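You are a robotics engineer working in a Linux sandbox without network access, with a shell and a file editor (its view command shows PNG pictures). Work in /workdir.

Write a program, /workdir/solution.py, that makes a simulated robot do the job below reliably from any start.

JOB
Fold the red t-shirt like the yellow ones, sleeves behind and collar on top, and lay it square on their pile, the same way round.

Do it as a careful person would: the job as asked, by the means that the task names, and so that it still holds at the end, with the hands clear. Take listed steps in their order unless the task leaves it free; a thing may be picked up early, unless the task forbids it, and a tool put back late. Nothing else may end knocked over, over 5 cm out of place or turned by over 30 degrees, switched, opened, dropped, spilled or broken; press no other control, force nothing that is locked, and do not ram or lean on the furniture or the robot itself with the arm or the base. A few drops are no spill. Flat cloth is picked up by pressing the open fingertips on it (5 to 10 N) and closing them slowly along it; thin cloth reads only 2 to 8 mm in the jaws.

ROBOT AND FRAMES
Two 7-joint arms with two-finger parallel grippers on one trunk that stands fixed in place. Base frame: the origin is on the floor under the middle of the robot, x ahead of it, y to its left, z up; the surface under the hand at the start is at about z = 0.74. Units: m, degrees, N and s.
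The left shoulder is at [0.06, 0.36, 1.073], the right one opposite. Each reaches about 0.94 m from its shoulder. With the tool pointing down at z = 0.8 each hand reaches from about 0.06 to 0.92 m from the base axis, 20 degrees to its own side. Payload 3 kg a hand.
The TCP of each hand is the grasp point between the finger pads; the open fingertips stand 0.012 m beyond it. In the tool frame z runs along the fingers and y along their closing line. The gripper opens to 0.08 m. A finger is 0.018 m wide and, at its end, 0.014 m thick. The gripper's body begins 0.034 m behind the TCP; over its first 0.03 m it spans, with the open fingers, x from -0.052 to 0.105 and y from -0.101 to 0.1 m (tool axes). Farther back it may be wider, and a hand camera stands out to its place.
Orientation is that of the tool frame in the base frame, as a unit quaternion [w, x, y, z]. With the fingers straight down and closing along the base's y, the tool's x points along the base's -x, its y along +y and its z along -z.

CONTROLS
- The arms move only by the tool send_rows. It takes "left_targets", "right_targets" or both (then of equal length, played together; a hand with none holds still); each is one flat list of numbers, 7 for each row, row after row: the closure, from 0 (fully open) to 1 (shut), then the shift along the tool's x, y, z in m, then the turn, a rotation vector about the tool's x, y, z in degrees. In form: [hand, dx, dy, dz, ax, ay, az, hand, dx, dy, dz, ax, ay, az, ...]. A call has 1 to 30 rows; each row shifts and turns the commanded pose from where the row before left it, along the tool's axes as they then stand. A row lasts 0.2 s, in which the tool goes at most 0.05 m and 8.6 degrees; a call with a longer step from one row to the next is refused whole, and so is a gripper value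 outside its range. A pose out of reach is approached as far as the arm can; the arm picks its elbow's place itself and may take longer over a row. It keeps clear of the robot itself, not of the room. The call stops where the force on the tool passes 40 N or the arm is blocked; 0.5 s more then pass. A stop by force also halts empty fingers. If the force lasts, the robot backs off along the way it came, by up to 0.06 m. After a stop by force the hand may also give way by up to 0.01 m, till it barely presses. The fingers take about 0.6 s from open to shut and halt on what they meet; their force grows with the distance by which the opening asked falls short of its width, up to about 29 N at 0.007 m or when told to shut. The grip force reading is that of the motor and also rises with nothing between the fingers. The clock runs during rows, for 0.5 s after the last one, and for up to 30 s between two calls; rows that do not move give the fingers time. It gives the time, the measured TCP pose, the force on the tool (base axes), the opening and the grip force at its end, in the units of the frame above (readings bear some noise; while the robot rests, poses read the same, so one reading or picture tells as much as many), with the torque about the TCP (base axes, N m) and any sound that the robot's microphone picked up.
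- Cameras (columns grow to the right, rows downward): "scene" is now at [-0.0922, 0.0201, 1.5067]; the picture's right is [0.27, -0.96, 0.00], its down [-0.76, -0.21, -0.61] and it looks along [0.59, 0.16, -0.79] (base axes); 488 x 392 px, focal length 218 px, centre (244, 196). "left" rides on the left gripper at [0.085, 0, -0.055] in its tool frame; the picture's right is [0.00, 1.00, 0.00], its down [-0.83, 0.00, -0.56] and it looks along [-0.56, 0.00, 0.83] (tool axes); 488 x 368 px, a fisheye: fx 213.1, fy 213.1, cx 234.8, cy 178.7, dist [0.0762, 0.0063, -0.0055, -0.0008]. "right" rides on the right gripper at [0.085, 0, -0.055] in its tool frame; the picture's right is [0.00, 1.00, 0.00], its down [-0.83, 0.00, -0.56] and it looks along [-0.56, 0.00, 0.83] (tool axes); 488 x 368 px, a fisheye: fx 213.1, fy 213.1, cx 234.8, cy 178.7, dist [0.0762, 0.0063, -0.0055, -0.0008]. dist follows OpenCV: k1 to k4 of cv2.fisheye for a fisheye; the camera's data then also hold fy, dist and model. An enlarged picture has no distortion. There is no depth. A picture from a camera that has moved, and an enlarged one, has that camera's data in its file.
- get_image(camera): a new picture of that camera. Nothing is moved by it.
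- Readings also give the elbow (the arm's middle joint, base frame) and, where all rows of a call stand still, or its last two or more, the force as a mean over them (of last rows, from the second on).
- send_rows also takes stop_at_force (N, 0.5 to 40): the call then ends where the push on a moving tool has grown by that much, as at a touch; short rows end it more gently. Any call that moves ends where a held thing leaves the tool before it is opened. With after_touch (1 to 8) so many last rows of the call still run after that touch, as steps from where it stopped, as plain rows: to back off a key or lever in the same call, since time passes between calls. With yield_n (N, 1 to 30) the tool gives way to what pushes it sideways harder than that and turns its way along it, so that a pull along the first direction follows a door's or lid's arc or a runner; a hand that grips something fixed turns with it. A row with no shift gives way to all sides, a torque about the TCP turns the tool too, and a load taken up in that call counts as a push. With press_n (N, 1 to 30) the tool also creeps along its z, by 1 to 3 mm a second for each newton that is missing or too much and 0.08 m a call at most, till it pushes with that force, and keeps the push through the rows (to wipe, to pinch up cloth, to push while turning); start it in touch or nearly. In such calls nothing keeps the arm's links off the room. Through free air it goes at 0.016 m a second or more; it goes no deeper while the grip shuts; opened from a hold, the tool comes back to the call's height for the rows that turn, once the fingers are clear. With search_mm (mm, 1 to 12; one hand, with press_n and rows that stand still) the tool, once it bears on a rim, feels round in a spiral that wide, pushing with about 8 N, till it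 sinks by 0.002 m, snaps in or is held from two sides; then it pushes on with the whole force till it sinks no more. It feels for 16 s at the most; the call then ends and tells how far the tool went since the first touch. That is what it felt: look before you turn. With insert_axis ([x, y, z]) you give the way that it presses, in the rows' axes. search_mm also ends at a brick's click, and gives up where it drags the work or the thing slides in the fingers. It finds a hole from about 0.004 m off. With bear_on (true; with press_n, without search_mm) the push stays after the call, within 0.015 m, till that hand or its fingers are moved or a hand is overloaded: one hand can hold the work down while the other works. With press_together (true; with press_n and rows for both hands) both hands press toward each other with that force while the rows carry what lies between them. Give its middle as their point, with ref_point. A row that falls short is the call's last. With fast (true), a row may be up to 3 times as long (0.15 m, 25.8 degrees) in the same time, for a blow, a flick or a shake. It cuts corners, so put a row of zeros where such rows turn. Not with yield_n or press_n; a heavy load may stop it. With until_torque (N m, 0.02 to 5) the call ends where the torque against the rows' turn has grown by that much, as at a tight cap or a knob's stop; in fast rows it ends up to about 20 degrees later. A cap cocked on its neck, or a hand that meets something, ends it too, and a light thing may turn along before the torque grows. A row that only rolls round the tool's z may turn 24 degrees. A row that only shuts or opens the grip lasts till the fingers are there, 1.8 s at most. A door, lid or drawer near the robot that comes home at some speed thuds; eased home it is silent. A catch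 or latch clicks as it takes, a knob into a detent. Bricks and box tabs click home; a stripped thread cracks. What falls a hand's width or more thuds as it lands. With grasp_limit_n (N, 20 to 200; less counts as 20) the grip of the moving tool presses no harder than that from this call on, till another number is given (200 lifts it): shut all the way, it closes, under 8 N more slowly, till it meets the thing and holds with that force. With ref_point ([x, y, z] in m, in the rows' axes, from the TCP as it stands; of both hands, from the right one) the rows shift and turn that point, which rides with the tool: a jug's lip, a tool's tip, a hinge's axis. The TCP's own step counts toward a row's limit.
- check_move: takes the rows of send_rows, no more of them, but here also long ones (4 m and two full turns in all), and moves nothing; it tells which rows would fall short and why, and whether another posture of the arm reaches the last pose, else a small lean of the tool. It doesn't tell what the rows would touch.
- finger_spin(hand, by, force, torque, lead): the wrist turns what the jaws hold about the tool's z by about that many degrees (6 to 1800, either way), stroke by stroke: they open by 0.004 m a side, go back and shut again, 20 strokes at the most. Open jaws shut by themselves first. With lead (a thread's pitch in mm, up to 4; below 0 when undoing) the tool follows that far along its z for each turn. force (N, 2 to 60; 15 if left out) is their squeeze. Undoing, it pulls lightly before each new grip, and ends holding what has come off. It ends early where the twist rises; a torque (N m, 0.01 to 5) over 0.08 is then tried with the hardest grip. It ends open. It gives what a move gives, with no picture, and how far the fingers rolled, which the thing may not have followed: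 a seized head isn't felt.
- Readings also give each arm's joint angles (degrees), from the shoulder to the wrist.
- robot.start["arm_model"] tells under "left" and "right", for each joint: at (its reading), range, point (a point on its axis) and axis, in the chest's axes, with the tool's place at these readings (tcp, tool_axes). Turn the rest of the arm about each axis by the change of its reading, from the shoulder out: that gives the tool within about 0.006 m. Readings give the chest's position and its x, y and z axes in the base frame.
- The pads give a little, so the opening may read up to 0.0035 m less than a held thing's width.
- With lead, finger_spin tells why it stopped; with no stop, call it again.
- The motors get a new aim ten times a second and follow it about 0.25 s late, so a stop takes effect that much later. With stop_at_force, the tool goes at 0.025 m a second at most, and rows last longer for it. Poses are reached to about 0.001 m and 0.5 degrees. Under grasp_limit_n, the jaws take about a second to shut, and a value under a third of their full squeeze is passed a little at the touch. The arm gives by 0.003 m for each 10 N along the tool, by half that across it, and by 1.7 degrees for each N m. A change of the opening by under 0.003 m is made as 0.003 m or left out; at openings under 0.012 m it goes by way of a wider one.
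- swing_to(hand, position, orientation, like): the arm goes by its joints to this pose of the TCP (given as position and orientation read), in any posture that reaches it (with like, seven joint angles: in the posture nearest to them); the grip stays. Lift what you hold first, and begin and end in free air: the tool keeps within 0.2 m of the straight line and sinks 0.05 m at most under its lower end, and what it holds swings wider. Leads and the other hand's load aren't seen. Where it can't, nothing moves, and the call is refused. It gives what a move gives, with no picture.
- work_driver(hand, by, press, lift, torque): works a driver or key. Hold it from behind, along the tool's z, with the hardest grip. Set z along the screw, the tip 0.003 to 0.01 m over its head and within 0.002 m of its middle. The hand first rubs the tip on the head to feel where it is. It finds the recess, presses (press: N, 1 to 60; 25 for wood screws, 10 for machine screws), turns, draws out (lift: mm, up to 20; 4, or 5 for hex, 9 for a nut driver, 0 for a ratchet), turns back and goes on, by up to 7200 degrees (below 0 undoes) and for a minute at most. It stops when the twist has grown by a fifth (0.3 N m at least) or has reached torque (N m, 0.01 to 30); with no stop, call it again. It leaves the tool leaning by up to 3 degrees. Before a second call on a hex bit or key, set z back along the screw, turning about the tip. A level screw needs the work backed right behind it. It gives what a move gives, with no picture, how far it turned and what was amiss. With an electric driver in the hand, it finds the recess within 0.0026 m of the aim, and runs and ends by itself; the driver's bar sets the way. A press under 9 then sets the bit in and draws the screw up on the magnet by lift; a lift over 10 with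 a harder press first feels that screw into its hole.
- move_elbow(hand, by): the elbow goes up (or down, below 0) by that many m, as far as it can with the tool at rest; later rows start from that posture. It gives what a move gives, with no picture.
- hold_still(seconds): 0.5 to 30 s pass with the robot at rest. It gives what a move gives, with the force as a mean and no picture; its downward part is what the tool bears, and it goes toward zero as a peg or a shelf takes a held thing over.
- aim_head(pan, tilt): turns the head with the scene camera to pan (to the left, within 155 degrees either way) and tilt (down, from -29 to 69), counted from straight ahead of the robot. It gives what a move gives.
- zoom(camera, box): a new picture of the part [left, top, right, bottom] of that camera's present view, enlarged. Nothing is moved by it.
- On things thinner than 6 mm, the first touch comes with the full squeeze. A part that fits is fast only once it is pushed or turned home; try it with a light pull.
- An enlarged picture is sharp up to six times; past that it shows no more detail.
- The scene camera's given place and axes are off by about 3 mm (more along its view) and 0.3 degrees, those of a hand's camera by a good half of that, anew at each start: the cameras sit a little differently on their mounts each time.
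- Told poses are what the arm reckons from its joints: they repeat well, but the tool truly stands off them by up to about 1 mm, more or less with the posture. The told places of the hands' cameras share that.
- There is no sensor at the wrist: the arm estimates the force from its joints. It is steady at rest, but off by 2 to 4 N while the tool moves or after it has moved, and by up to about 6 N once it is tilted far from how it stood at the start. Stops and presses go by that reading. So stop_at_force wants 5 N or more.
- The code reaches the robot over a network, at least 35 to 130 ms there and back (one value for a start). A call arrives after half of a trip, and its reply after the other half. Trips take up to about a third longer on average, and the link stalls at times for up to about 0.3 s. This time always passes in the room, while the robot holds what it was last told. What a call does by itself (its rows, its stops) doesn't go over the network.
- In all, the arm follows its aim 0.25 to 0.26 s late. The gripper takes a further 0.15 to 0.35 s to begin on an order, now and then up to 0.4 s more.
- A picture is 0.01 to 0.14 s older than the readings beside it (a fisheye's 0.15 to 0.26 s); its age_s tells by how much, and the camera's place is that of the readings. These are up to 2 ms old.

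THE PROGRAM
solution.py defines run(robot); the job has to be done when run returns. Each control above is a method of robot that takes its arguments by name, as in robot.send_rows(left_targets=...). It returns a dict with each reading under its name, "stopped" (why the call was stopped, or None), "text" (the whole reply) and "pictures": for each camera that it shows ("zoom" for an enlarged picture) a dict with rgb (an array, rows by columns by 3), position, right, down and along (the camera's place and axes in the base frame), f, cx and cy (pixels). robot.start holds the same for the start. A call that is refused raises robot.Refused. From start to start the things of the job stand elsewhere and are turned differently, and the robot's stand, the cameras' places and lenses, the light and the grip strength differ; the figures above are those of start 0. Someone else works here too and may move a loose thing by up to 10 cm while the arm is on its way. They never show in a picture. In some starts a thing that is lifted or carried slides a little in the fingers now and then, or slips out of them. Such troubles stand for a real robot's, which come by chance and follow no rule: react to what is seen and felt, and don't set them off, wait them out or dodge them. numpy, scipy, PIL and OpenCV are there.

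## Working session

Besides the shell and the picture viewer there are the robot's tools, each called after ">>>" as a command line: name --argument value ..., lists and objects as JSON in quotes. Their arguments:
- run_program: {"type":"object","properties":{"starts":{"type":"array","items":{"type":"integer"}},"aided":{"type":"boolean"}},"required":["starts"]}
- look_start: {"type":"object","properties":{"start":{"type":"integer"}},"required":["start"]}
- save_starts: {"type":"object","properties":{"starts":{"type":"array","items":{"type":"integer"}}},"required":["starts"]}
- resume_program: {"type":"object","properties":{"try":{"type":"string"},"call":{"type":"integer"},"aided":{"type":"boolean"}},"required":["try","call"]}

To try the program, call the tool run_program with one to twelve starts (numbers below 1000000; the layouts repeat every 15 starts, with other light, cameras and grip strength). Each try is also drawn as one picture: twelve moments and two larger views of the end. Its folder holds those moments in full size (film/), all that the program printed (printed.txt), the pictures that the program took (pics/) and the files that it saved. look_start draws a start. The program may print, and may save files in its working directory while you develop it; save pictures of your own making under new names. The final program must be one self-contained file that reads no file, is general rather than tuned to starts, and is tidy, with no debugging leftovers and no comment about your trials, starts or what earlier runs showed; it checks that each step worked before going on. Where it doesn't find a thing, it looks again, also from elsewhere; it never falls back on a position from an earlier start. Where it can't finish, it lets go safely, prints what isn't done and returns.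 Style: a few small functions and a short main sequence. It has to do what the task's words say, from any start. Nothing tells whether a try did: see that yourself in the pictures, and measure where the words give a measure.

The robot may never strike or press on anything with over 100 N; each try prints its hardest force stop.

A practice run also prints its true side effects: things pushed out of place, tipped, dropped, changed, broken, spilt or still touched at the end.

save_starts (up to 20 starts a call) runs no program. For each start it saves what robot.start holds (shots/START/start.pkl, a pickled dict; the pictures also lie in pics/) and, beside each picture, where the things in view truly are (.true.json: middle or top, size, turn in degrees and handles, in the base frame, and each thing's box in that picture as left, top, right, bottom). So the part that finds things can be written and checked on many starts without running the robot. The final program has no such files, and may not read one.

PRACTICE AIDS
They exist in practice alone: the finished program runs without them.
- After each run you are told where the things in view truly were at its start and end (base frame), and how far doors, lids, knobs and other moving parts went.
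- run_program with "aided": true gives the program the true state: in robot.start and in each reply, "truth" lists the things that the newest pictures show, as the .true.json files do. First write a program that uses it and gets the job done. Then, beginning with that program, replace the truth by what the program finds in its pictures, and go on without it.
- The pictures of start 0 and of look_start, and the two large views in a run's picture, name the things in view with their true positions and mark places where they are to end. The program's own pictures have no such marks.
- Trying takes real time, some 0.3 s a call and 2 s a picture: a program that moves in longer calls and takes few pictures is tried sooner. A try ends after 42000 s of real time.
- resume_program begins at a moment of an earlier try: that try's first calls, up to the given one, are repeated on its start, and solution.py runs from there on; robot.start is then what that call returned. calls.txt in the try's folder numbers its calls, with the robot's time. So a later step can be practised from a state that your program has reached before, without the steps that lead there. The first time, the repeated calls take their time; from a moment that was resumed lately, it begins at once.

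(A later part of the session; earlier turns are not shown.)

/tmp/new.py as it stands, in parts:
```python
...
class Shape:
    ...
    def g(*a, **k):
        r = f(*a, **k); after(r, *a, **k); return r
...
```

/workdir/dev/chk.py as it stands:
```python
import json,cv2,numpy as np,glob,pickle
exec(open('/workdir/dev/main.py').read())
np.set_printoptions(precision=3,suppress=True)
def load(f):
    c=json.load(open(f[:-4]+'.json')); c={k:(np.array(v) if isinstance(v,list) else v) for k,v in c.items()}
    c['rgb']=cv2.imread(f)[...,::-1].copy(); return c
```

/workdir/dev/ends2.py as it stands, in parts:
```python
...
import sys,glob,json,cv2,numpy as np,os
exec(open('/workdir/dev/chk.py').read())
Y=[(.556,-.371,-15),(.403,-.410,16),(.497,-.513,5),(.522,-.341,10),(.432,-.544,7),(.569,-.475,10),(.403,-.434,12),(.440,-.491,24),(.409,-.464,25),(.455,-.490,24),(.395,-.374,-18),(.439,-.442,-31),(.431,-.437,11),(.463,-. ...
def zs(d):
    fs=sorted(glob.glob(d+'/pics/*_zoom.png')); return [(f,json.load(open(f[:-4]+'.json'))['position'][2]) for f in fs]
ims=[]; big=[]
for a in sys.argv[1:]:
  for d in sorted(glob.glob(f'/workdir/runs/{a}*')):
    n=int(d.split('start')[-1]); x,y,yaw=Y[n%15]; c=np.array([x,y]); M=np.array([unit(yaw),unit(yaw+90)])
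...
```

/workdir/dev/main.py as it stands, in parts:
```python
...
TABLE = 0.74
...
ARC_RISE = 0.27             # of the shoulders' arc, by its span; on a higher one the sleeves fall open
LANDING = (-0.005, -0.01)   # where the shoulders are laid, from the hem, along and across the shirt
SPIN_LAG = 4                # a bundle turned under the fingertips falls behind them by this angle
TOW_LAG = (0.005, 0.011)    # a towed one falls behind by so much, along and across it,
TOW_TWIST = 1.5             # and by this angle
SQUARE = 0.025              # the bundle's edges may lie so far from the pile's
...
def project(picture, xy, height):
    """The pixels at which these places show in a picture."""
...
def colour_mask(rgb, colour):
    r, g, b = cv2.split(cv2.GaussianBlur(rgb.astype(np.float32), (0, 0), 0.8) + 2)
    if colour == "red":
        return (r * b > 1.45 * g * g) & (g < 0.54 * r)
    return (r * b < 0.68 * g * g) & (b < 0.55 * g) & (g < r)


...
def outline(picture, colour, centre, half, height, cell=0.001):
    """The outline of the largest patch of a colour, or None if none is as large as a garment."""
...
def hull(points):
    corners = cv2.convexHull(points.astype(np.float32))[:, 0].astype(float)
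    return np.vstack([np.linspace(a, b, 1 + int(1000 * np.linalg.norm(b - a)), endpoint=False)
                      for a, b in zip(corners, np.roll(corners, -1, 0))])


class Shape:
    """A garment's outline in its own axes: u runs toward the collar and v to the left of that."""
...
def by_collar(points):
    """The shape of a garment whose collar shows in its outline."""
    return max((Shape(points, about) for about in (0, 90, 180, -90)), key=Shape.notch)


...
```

View /tmp/s.png

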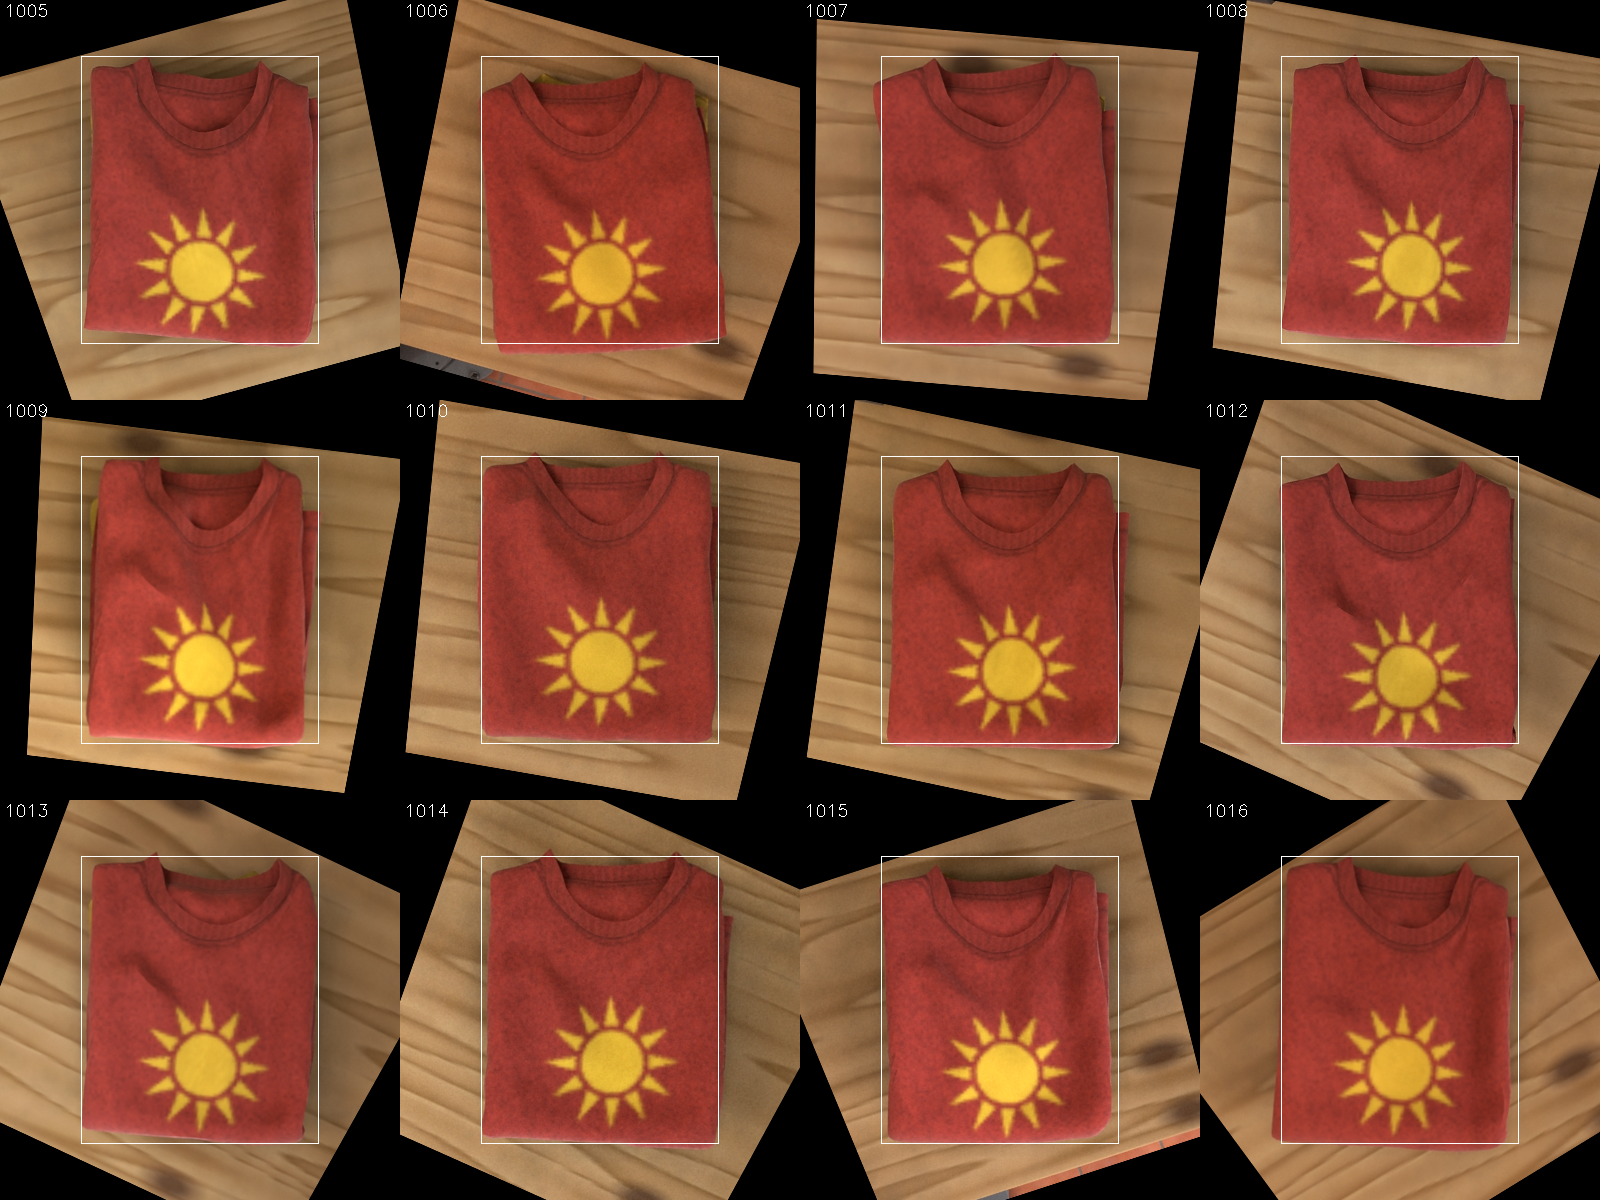

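View /workdir/runs/035_start1009/film.png

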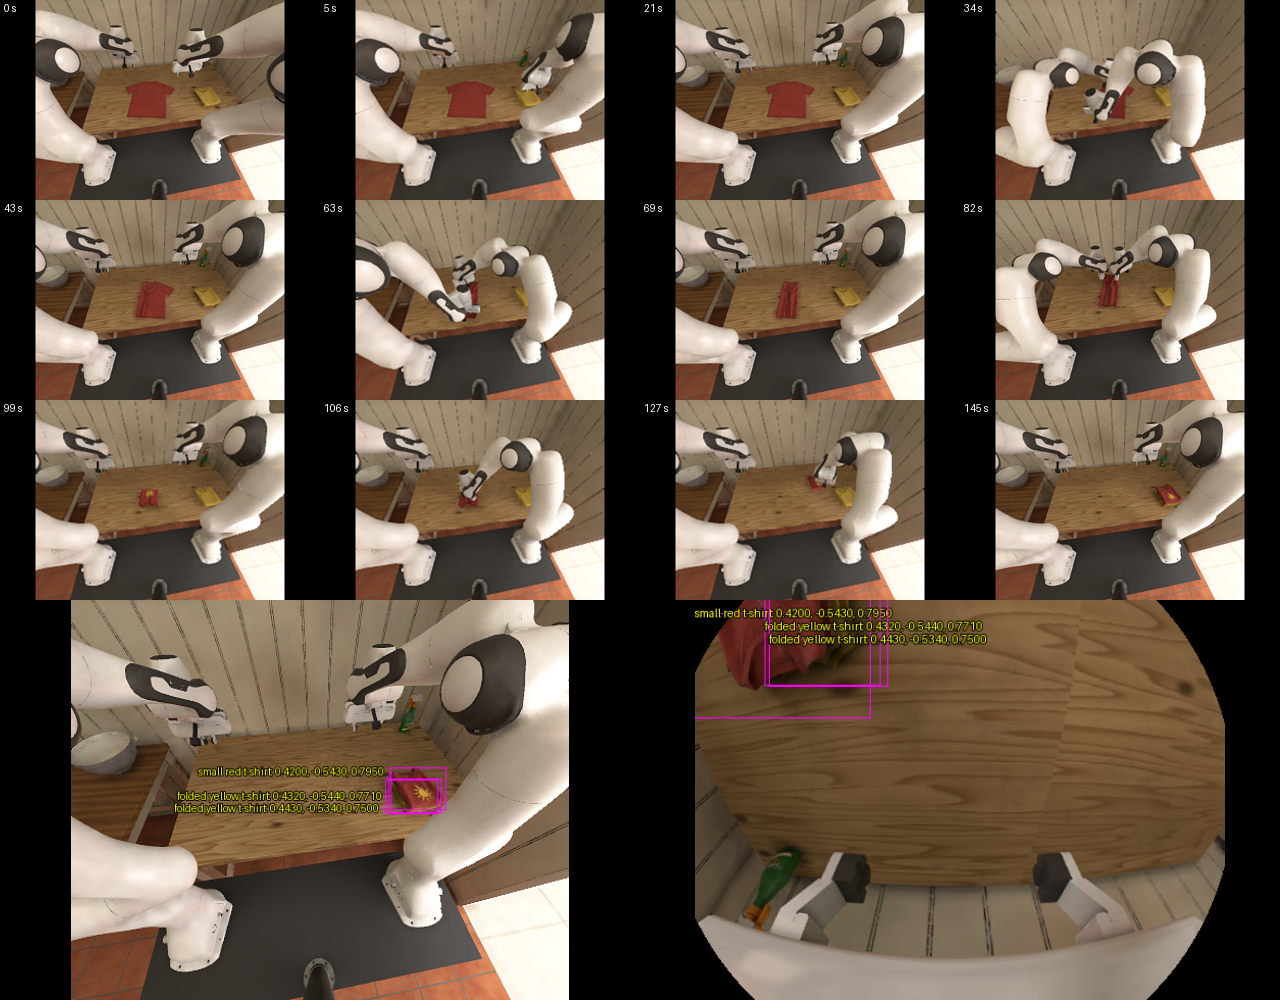

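>>> run_program --starts '[1017,1018,1019,20010,31006,45002,60004,75006,90010,123461,300012,750014]'

```text
start 1017: the program ran to its end; ended at 145 s after 82 calls; force stops 0; side effects: none; picture: runs/036_start1017/film.png
truly, at the start (base frame, m): small red t-shirt middle [0.599, 0.054, 0.742], its own corners (two of the hem, then the upper outer ends) [[0.374, -0.12, 0.742], [0.362, 0.213, 0.742], [0.705, 0.311, 0.743], [0.722, -0.194, 0.743]], the middle of its top edge [0.802, 0.062, 0.742], 100% lying open; folded yellow t-shirt middle [0.431, -0.437, 0.771], turned -79.0 degrees; folded yellow t-shirt middle [0.442, -0.425, 0.75], turned -81.0 degrees
truly, at the end (base frame, m): small red t-shirt middle [0.423, -0.435, 0.794], its own corners (two of the hem, then the upper outer ends) [[0.512, -0.393, 0.796], [0.517, -0.438, 0.791], [0.435, -0.371, 0.801], [0.408, -0.42, 0.787]], the middle of its top edge [0.533, -0.414, 0.784], 26% lying open; folded yellow t-shirt middle [0.431, -0.437, 0.771], turned -79.0 degrees; folded yellow t-shirt middle [0.442, -0.425, 0.75], turned -81.0 degrees

start 1018: the program ran to its end; ended at 132 s after 75 calls; force stops 0; side effects: none; picture: runs/036_start1018/film.png
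truly, at the start (base frame, m): small red t-shirt middle [0.479, -0.087, 0.742], its own corners (two of the hem, then the upper outer ends) [[0.24, -0.242, 0.742], [0.256, 0.09, 0.742], [0.606, 0.159, 0.743], [0.582, -0.345, 0.743]], the middle of its top edge [0.682, -0.097, 0.742], 100% lying open; folded yellow t-shirt middle [0.463, -0.485, 0.771], turned -78.0 degrees; folded yellow t-shirt middle [0.473, -0.473, 0.75], turned -80.0 degrees
truly, at the end (base frame, m): small red t-shirt middle [0.454, -0.481, 0.794], its own corners (two of the hem, then the upper outer ends) [[0.532, -0.444, 0.791], [0.537, -0.487, 0.79], [0.463, -0.411, 0.799], [0.507, -0.472, 0.787]], the middle of its top edge [0.568, -0.461, 0.783], 27% lying open; folded yellow t-shirt middle [0.463, -0.485, 0.771], turned -78.0 degrees; folded yellow t-shirt middle [0.473, -0.473, 0.75], turned -80.0 degrees

start 1019: the program ran to its end; ended at 139 s after 76 calls; force stops 0; side effects: none; picture: runs/036_start1019/film.png
truly, at the start (base frame, m): small red t-shirt middle [0.52, 0.033, 0.742], its own corners (two of the hem, then the upper outer ends) [[0.283, -0.126, 0.742], [0.294, 0.206, 0.742], [0.643, 0.281, 0.743], [0.627, -0.223, 0.743]], the middle of its top edge [0.723, 0.026, 0.742], 100% lying open; folded yellow t-shirt middle [0.564, -0.439, 0.771], turned -111.0 degrees; folded yellow t-shirt middle [0.574, -0.436, 0.75], turned -114.0 degrees
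truly, at the end (base frame, m): small red t-shirt middle [0.556, -0.434, 0.794], its own corners (two of the hem, then the upper outer ends) [[0.64, -0.447, 0.791], [0.619, -0.494, 0.79], [0.606, -0.387, 0.796], [0.579, -0.471, 0.788]], the middle of its top edge [0.667, -0.476, 0.783], 28% lying open; folded yellow t-shirt middle [0.564, -0.439, 0.771], turned -111.0 degrees; folded yellow t-shirt middle [0.574, -0.436, 0.75], turned -114.0 degrees
truly, parts that move: small spray bottle trigger turns from 0 (shut) to 20 (open) degrees: -0 at the start, -0 to -0 on the way, -0 at the end

start 20010: the program ran to its end; ended at 142 s after 76 calls; force stops 0; side effects: none; picture: runs/036_start20010/film.png
truly, at the start (base frame, m): small red t-shirt middle [0.537, 0.089, 0.742], its own corners (two of the hem, then the upper outer ends) [[0.328, -0.105, 0.742], [0.287, 0.225, 0.742], [0.62, 0.354, 0.743], [0.682, -0.147, 0.743]], the middle of its top edge [0.738, 0.114, 0.742], 100% lying open; folded yellow t-shirt middle [0.556, -0.37, 0.771], turned -105.0 degrees; folded yellow t-shirt middle [0.566, -0.37, 0.75], turned -107.0 degrees
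truly, at the end (base frame, m): small red t-shirt middle [0.548, -0.366, 0.793], its own corners (two of the hem, then the upper outer ends) [[0.639, -0.365, 0.791], [0.624, -0.414, 0.791], [0.586, -0.309, 0.8], [0.575, -0.404, 0.79]], the middle of its top edge [0.66, -0.398, 0.783], 28% lying open; folded yellow t-shirt middle [0.556, -0.37, 0.771], turned -105.0 degrees; folded yellow t-shirt middle [0.566, -0.37, 0.75], turned -107.0 degrees
truly, parts that move: small spray bottle trigger turns from 0 (shut) to 20 (open) degrees: -0 at the start, -0 to -0 on the way, -0 at the end

start 31006: the program ran to its end; ended at 137 s after 75 calls; force stops 0; side effects: none; picture: runs/036_start31006/film.png
truly, at the start (base frame, m): small red t-shirt middle [0.494, 0.025, 0.742], its own corners (two of the hem, then the upper outer ends) [[0.241, -0.106, 0.742], [0.289, 0.223, 0.742], [0.644, 0.258, 0.743], [0.571, -0.241, 0.743]], the middle of its top edge [0.695, -0.004, 0.742], 100% lying open; folded yellow t-shirt middle [0.403, -0.41, 0.771], turned -74.0 degrees; folded yellow t-shirt middle [0.413, -0.398, 0.75], turned -77.0 degrees
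truly, at the end (base frame, m): small red t-shirt middle [0.392, -0.42, 0.794], its own corners (two of the hem, then the upper outer ends) [[0.473, -0.362, 0.79], [0.475, -0.417, 0.789], [0.402, -0.356, 0.797], [0.443, -0.406, 0.789]], the middle of its top edge [0.498, -0.389, 0.783], 27% lying open; folded yellow t-shirt middle [0.403, -0.41, 0.771], turned -74.0 degrees; folded yellow t-shirt middle [0.413, -0.398, 0.75], turned -77.0 degrees
truly, parts that move: small spray bottle trigger turns from 0 (shut) to 20 (open) degrees: -0 at the start, -0 to -0 on the way, -0 at the end

start 45002: the program ran to its end; ended at 146 s after 76 calls; force stops 0; side effects: none; picture: runs/036_start45002/film.png
truly, at the start (base frame, m): small red t-shirt middle [0.553, -0.068, 0.742], its own corners (two of the hem, then the upper outer ends) [[0.325, -0.238, 0.742], [0.319, 0.095, 0.742], [0.663, 0.187, 0.743], [0.672, -0.318, 0.743]], the middle of its top edge [0.756, -0.064, 0.742], 100% lying open; folded yellow t-shirt middle [0.497, -0.513, 0.771], turned -85.0 degrees; folded yellow t-shirt middle [0.509, -0.505, 0.75], turned -87.0 degrees
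truly, at the end (base frame, m): small red t-shirt middle [0.49, -0.516, 0.794], its own corners (two of the hem, then the upper outer ends) [[0.578, -0.491, 0.791], [0.568, -0.54, 0.793], [0.516, -0.454, 0.796], [0.517, -0.499, 0.786]], the middle of its top edge [0.604, -0.508, 0.783], 27% lying open; folded yellow t-shirt middle [0.497, -0.513, 0.771], turned -85.0 degrees; folded yellow t-shirt middle [0.509, -0.505, 0.75], turned -87.0 degrees

start 60004: the program ran to its end; ended at 134 s after 76 calls; force stops 0; side effects: none; picture: runs/036_start60004/film.png
truly, at the start (base frame, m): small red t-shirt middle [0.522, 0.0, 0.742], its own corners (two of the hem, then the upper outer ends) [[0.264, -0.121, 0.742], [0.325, 0.206, 0.742], [0.681, 0.227, 0.743], [0.588, -0.269, 0.743]], the middle of its top edge [0.721, -0.037, 0.742], 100% lying open; folded yellow t-shirt middle [0.431, -0.544, 0.771], turned -83.0 degrees; folded yellow t-shirt middle [0.443, -0.535, 0.75], turned -86.0 degrees
truly, at the end (base frame, m): small red t-shirt middle [0.42, -0.549, 0.794], its own corners (two of the hem, then the upper outer ends) [[0.502, -0.513, 0.791], [0.49, -0.565, 0.793], [0.446, -0.484, 0.8], [0.47, -0.557, 0.786]], the middle of its top edge [0.536, -0.538, 0.783], 28% lying open; folded yellow t-shirt middle [0.431, -0.544, 0.771], turned -83.0 degrees; folded yellow t-shirt middle [0.443, -0.535, 0.75], turned -86.0 degrees
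truly, parts that move: small spray bottle trigger turns from 0 (shut) to 20 (open) degrees: -0 at the start, -0 to -0 on the way, -0 at the end

start 75006: the program ran to its end; ended at 146 s after 76 calls; force stops 0; side effects: none; picture: runs/036_start75006/film.png
truly, at the start (base frame, m): small red t-shirt middle [0.565, 0.046, 0.742], its own corners (two of the hem, then the upper outer ends) [[0.357, -0.149, 0.742], [0.314, 0.182, 0.742], [0.647, 0.311, 0.743], [0.711, -0.19, 0.743]], the middle of its top edge [0.766, 0.072, 0.742], 100% lying open; folded yellow t-shirt middle [0.403, -0.434, 0.771], turned -78.0 degrees; folded yellow t-shirt middle [0.413, -0.422, 0.75], turned -80.0 degrees
truly, at the end (base frame, m): small red t-shirt middle [0.388, -0.431, 0.794], its own corners (two of the hem, then the upper outer ends) [[0.463, -0.398, 0.791], [0.464, -0.44, 0.79], [0.404, -0.37, 0.806], [0.365, -0.364, 0.792]], the middle of its top edge [0.503, -0.399, 0.783], 28% lying open; folded yellow t-shirt middle [0.403, -0.434, 0.771], turned -78.0 degrees; folded yellow t-shirt middle [0.413, -0.422, 0.75], turned -80.0 degrees; small spray bottle trigger middle [0.915, -0.631, 0.92], turned to -0.0 degrees (shut 0.0, open 20.0)
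truly, parts that move: small spray bottle trigger turns from 0 (shut) to 20 (open) degrees: -0 at the start, -0 to -0 on the way, -0 at the end

start 90010: the program ran to its end; ended at 138 s after 76 calls; force stops 0; side effects: none; picture: runs/036_start90010/film.png
truly, at the start (base frame, m): small red t-shirt middle [0.539, -0.004, 0.742], its own corners (two of the hem, then the upper outer ends) [[0.301, -0.161, 0.742], [0.315, 0.172, 0.742], [0.665, 0.243, 0.743], [0.643, -0.261, 0.743]], the middle of its top edge [0.742, -0.013, 0.742], 100% lying open; folded yellow t-shirt middle [0.395, -0.374, 0.771], turned -108.0 degrees; folded yellow t-shirt middle [0.404, -0.372, 0.75], turned -111.0 degrees
truly, at the end (base frame, m): small red t-shirt middle [0.381, -0.373, 0.794], its own corners (two of the hem, then the upper outer ends) [[0.472, -0.383, 0.797], [0.451, -0.43, 0.79], [0.428, -0.321, 0.797], [0.39, -0.432, 0.79]], the middle of its top edge [0.486, -0.416, 0.783], 27% lying open; folded yellow t-shirt middle [0.395, -0.374, 0.771], turned -108.0 degrees; folded yellow t-shirt middle [0.404, -0.372, 0.75], turned -111.0 degrees
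truly, parts that move: small spray bottle trigger turns from 0 (shut) to 20 (open) degrees: -0 at the start, -0 to -0 on the way, -0 at the end

start 123461: the program ran to its end; ended at 138 s after 76 calls; force stops 0; side effects: none; picture: runs/036_start123461/film.png
truly, at the start (base frame, m): small red t-shirt middle [0.506, 0.029, 0.742], its own corners (two of the hem, then the upper outer ends) [[0.253, -0.102, 0.742], [0.301, 0.228, 0.742], [0.656, 0.262, 0.743], [0.583, -0.237, 0.743]], the middle of its top edge [0.707, 0.0, 0.742], 100% lying open; folded yellow t-shirt middle [0.439, -0.442, 0.771], turned -121.0 degrees; folded yellow t-shirt middle [0.448, -0.44, 0.75], turned -124.0 degrees
truly, at the end (base frame, m): small red t-shirt middle [0.427, -0.432, 0.793], its own corners (two of the hem, then the upper outer ends) [[0.523, -0.457, 0.792], [0.479, -0.508, 0.79], [0.485, -0.384, 0.797], [0.426, -0.495, 0.791]], the middle of its top edge [0.521, -0.497, 0.783], 28% lying open; folded yellow t-shirt middle [0.439, -0.442, 0.771], turned -121.0 degrees; folded yellow t-shirt middle [0.448, -0.44, 0.75], turned -124.0 degrees
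truly, parts that move: small spray bottle trigger turns from 0 (shut) to 20 (open) degrees: -0 at the start, -0 to -0 on the way, -0 at the end

start 300012: the program ran to its end; ended at 156 s after 82 calls; force stops 0; side effects: none; picture: runs/036_start300012/film.png
truly, at the start (base frame, m): small red t-shirt middle [0.599, 0.054, 0.742], its own corners (two of the hem, then the upper outer ends) [[0.374, -0.12, 0.742], [0.362, 0.213, 0.742], [0.705, 0.311, 0.743], [0.722, -0.194, 0.743]], the middle of its top edge [0.802, 0.062, 0.742], 100% lying open; folded yellow t-shirt middle [0.431, -0.437, 0.771], turned -79.0 degrees; folded yellow t-shirt middle [0.442, -0.425, 0.75], turned -81.0 degrees
truly, at the end (base frame, m): small red t-shirt middle [0.414, -0.44, 0.794], its own corners (two of the hem, then the upper outer ends) [[0.494, -0.403, 0.792], [0.506, -0.448, 0.79], [0.421, -0.368, 0.799], [0.446, -0.463, 0.79]], the middle of its top edge [0.528, -0.419, 0.783], 27% lying open; folded yellow t-shirt middle [0.431, -0.437, 0.771], turned -79.0 degrees; folded yellow t-shirt middle [0.442, -0.425, 0.75], turned -81.0 degrees

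start 750014: the program ran to its end; ended at 127 s after 76 calls; force stops 0; side effects: none; picture: runs/036_start750014/film.png
truly, at the start (base frame, m): small red t-shirt middle [0.52, 0.033, 0.742], its own corners (two of the hem, then the upper outer ends) [[0.283, -0.126, 0.742], [0.294, 0.207, 0.742], [0.643, 0.282, 0.743], [0.627, -0.223, 0.743]], the middle of its top edge [0.723, 0.027, 0.742], 100% lying open; folded yellow t-shirt middle [0.565, -0.439, 0.771], turned -111.0 degrees; folded yellow t-shirt middle [0.574, -0.435, 0.75], turned -114.0 degrees
truly, at the end (base frame, m): small red t-shirt middle [0.556, -0.439, 0.794], its own corners (two of the hem, then the upper outer ends) [[0.652, -0.444, 0.792], [0.618, -0.491, 0.793], [0.608, -0.39, 0.796], [0.598, -0.468, 0.786]], the middle of its top edge [0.665, -0.481, 0.783], 28% lying open; folded yellow t-shirt middle [0.565, -0.439, 0.771], turned -111.0 degrees; folded yellow t-shirt middle [0.574, -0.435, 0.75], turned -114.0 degrees
truly, parts that move: small spray bottle trigger turns from 0 (shut) to 20 (open) degrees: -0 at the start, -0 to -0 on the way, -0 at the end
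```

```bash
cd /workdir && cmp solution.py dev/main.py && python3 dev/ends2.py 036
```

```text
1017 edges fold/collar/right/left [ 3 -1  6  0] size [225. 183.] yaw 1.9 | printed: 
1018 edges fold/collar/right/left [ 2  3 12  5] size [230. 182.] yaw 0.2 | printed: 
1019 edges fold/collar/right/left [1 3 1 0] size [231. 188.] yaw -1.1 | printed: 
123461 edges fold/collar/right/left [-7 -6 -7  4] size [230. 200.] yaw -3.4 | printed: 
20010 edges fold/collar/right/left [2 5 6 6] size [231. 188.] yaw 0.7 | printed: 
300012 edges fold/collar/right/left [-9 -5 -1 -7] size [233. 183.] yaw 1.1 | printed: 
31006 edges fold/collar/right/left [ -4  -6  -7 -11] size [227. 185.] yaw 0.0 | printed: 
45002 edges fold/collar/right/left [ 0  3 -4 -4] size [232. 190.] yaw -2.6 | printed: 
60004 edges fold/collar/right/left [-7 -1 -2 -2] size [235. 189.] yaw -1.5 | printed: 
750014 edges fold/collar/right/left [ 0  5 -3 -2] size [234. 190.] yaw -0.9 | printed: 
75006 edges fold/collar/right/left [-3  2  0  4] size [234. 192.] yaw 1.4 | printed: 
90010 edges fold/collar/right/left [-7 -3 -7  2] size [233. 198.] yaw -4.6 | printed: 
```

View /tmp/s.png

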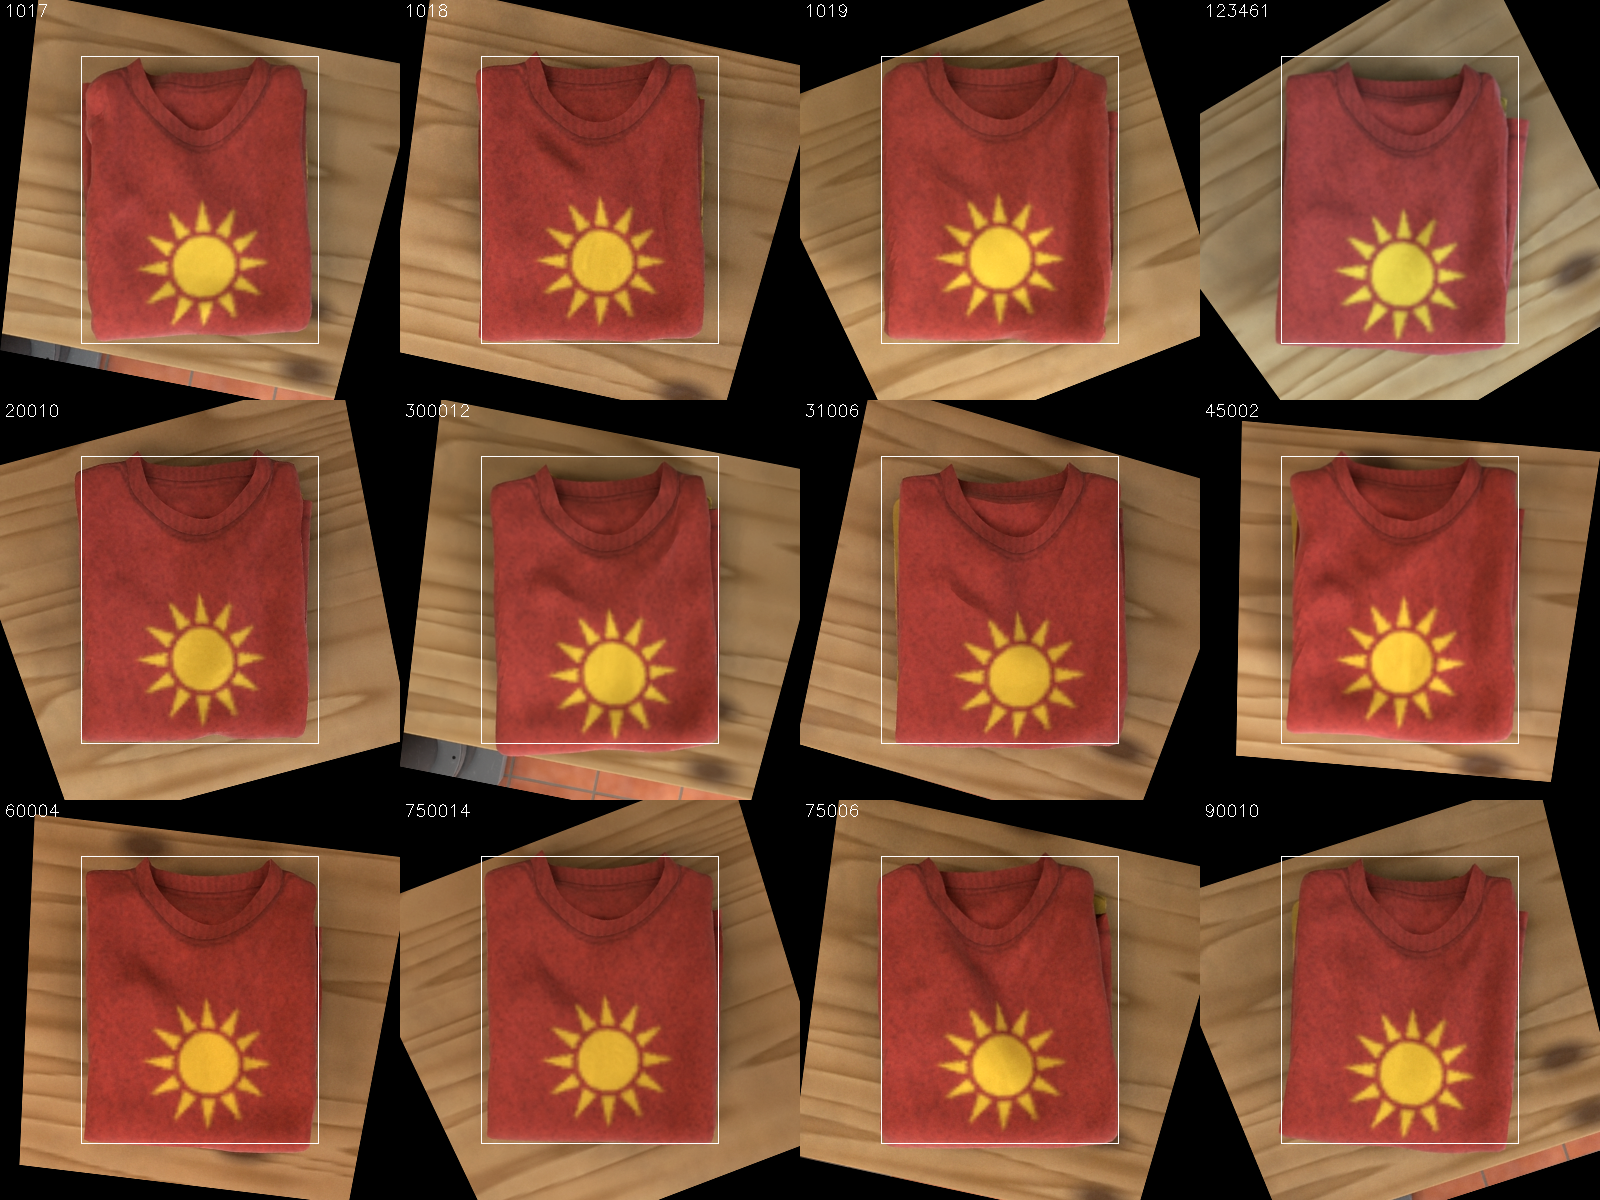

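```bash
cd /workdir && cat > dev/stage.py <<'E'
"""Collar ends of the bundle, from above: before the tow (upper) and on the pile (lower)."""
import sys,glob,json,cv2,numpy as np,os
exec(open('/workdir/dev/chk.py').read())
def zs(d):
    fs=sorted(glob.glob(d+'/pics/*_zoom.png')); return [(f,json.load(open(f[:-4]+'.json'))['position'][2]) for f in fs]
ims=[]
for a in sys.argv[1:]:
  for d in sorted(glob.glob(f'/workdir/runs/{a}*')):
    n=int(d.split('start')[-1]); views=[]
    for f,z in zs(d):
        if not 0.9<z<1.4: continue
        P=load(f)
        if colour_mask(P['rgb'],'red').mean()>0.3: views.append(P)
    col=[]
    for P,h in ((views[-2],0.008),(views[-1],0.05)):
        c=np.array(P['position'][:2])+np.array(P['along'][:2])*(P['position'][2]-TABLE)/-P['along'][2]
        pts=outline(P,'red',c,0.35,h); s=by_collar(pts); s=Shape(hull(pts),s.yaw)
        M=np.array([s.along,s.across]); U,V=np.meshgrid(np.arange(0.135,-0.135,-0.001),np.arange(0.13,-0.13,-0.001),indexing='ij')
        px=project(P,s.middle+np.dstack([U,V])@M,h).astype(np.float32); im=cv2.remap(P['rgb'],px,None,cv2.INTER_LINEAR)[...,::-1].copy()
        im=np.clip(im*(170/np.percentile(im[...,2],60)),0,255).astype(np.uint8)
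        cam=(np.array(P['position'][:2])-s.middle)@M.T
        cv2.putText(im,f'{n} cam {1000*cam[0]:.0f},{1000*cam[1]:.0f}',(4,12),0,0.42,(255,255,255),1); col.append(im)
    ims.append(np.vstack(col))
cols=6
while len(ims)%cols: ims.append(np.zeros_like(ims[0]))
cv2.imwrite('/tmp/g.png',np.vstack([np.hstack(ims[i:i+cols]) for i in range(0,len(ims),cols)]))
E
python3 dev/stage.py 036
```

```text
(no output)
```

View /tmp/g.png

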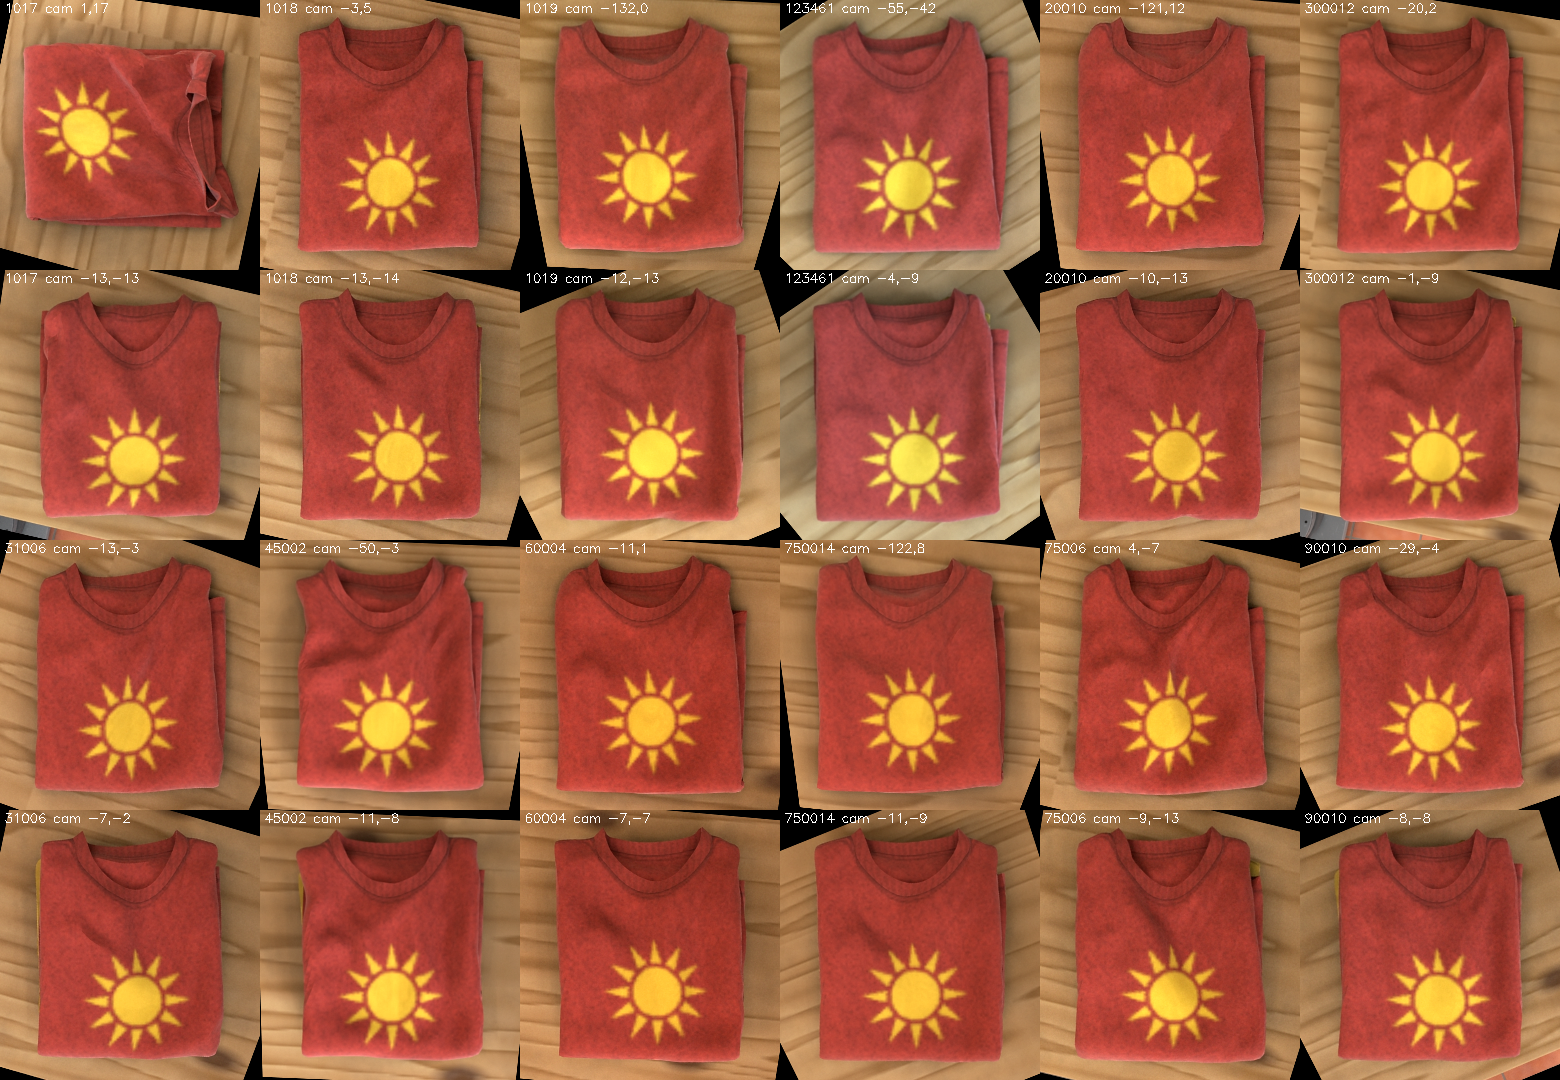

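```bash
cd /workdir && cp dev/main.py dev/main_036.py && sed -i 's/^LANDING = (-0.005, -0.01)   #/LANDING = (-0.005, -0.005)  #/; s/^TOW_TWIST = 1.5             #/TOW_TWIST = 2               #/' dev/main.py && diff dev/main_036.py dev/main.py; cp dev/main.py solution.py && python3 dev/fake.py 0 6 11 | tail -3
```

```text
36c36
< LANDING = (-0.005, -0.01)   # where the shoulders are laid, from the hem, along and across the shirt
---
> LANDING = (-0.005, -0.005)  # where the shoulders are laid, from the hem, along and across the shirt
39c39
< TOW_TWIST = 1.5             # and by this angle
---
> TOW_TWIST = 2               # and by this angle
== 0 time 116 calls 76 stage 4 1X-gap:0.12 2X-gap:0.14 2r-open:0.78 3r-open:0.78 end off [-0.006 -0.01 ] 2.1
== 6 time 124 calls 82 stage 4 0X-gap:0.15 1X-gap:0.10 2X-gap:0.13 end off [-0.001 -0.011] 2.6
== 11 time 119 calls 76 stage 4 0X-gap:0.12 1X-gap:0.14 end off [-0.009 -0.006] 3.0
```

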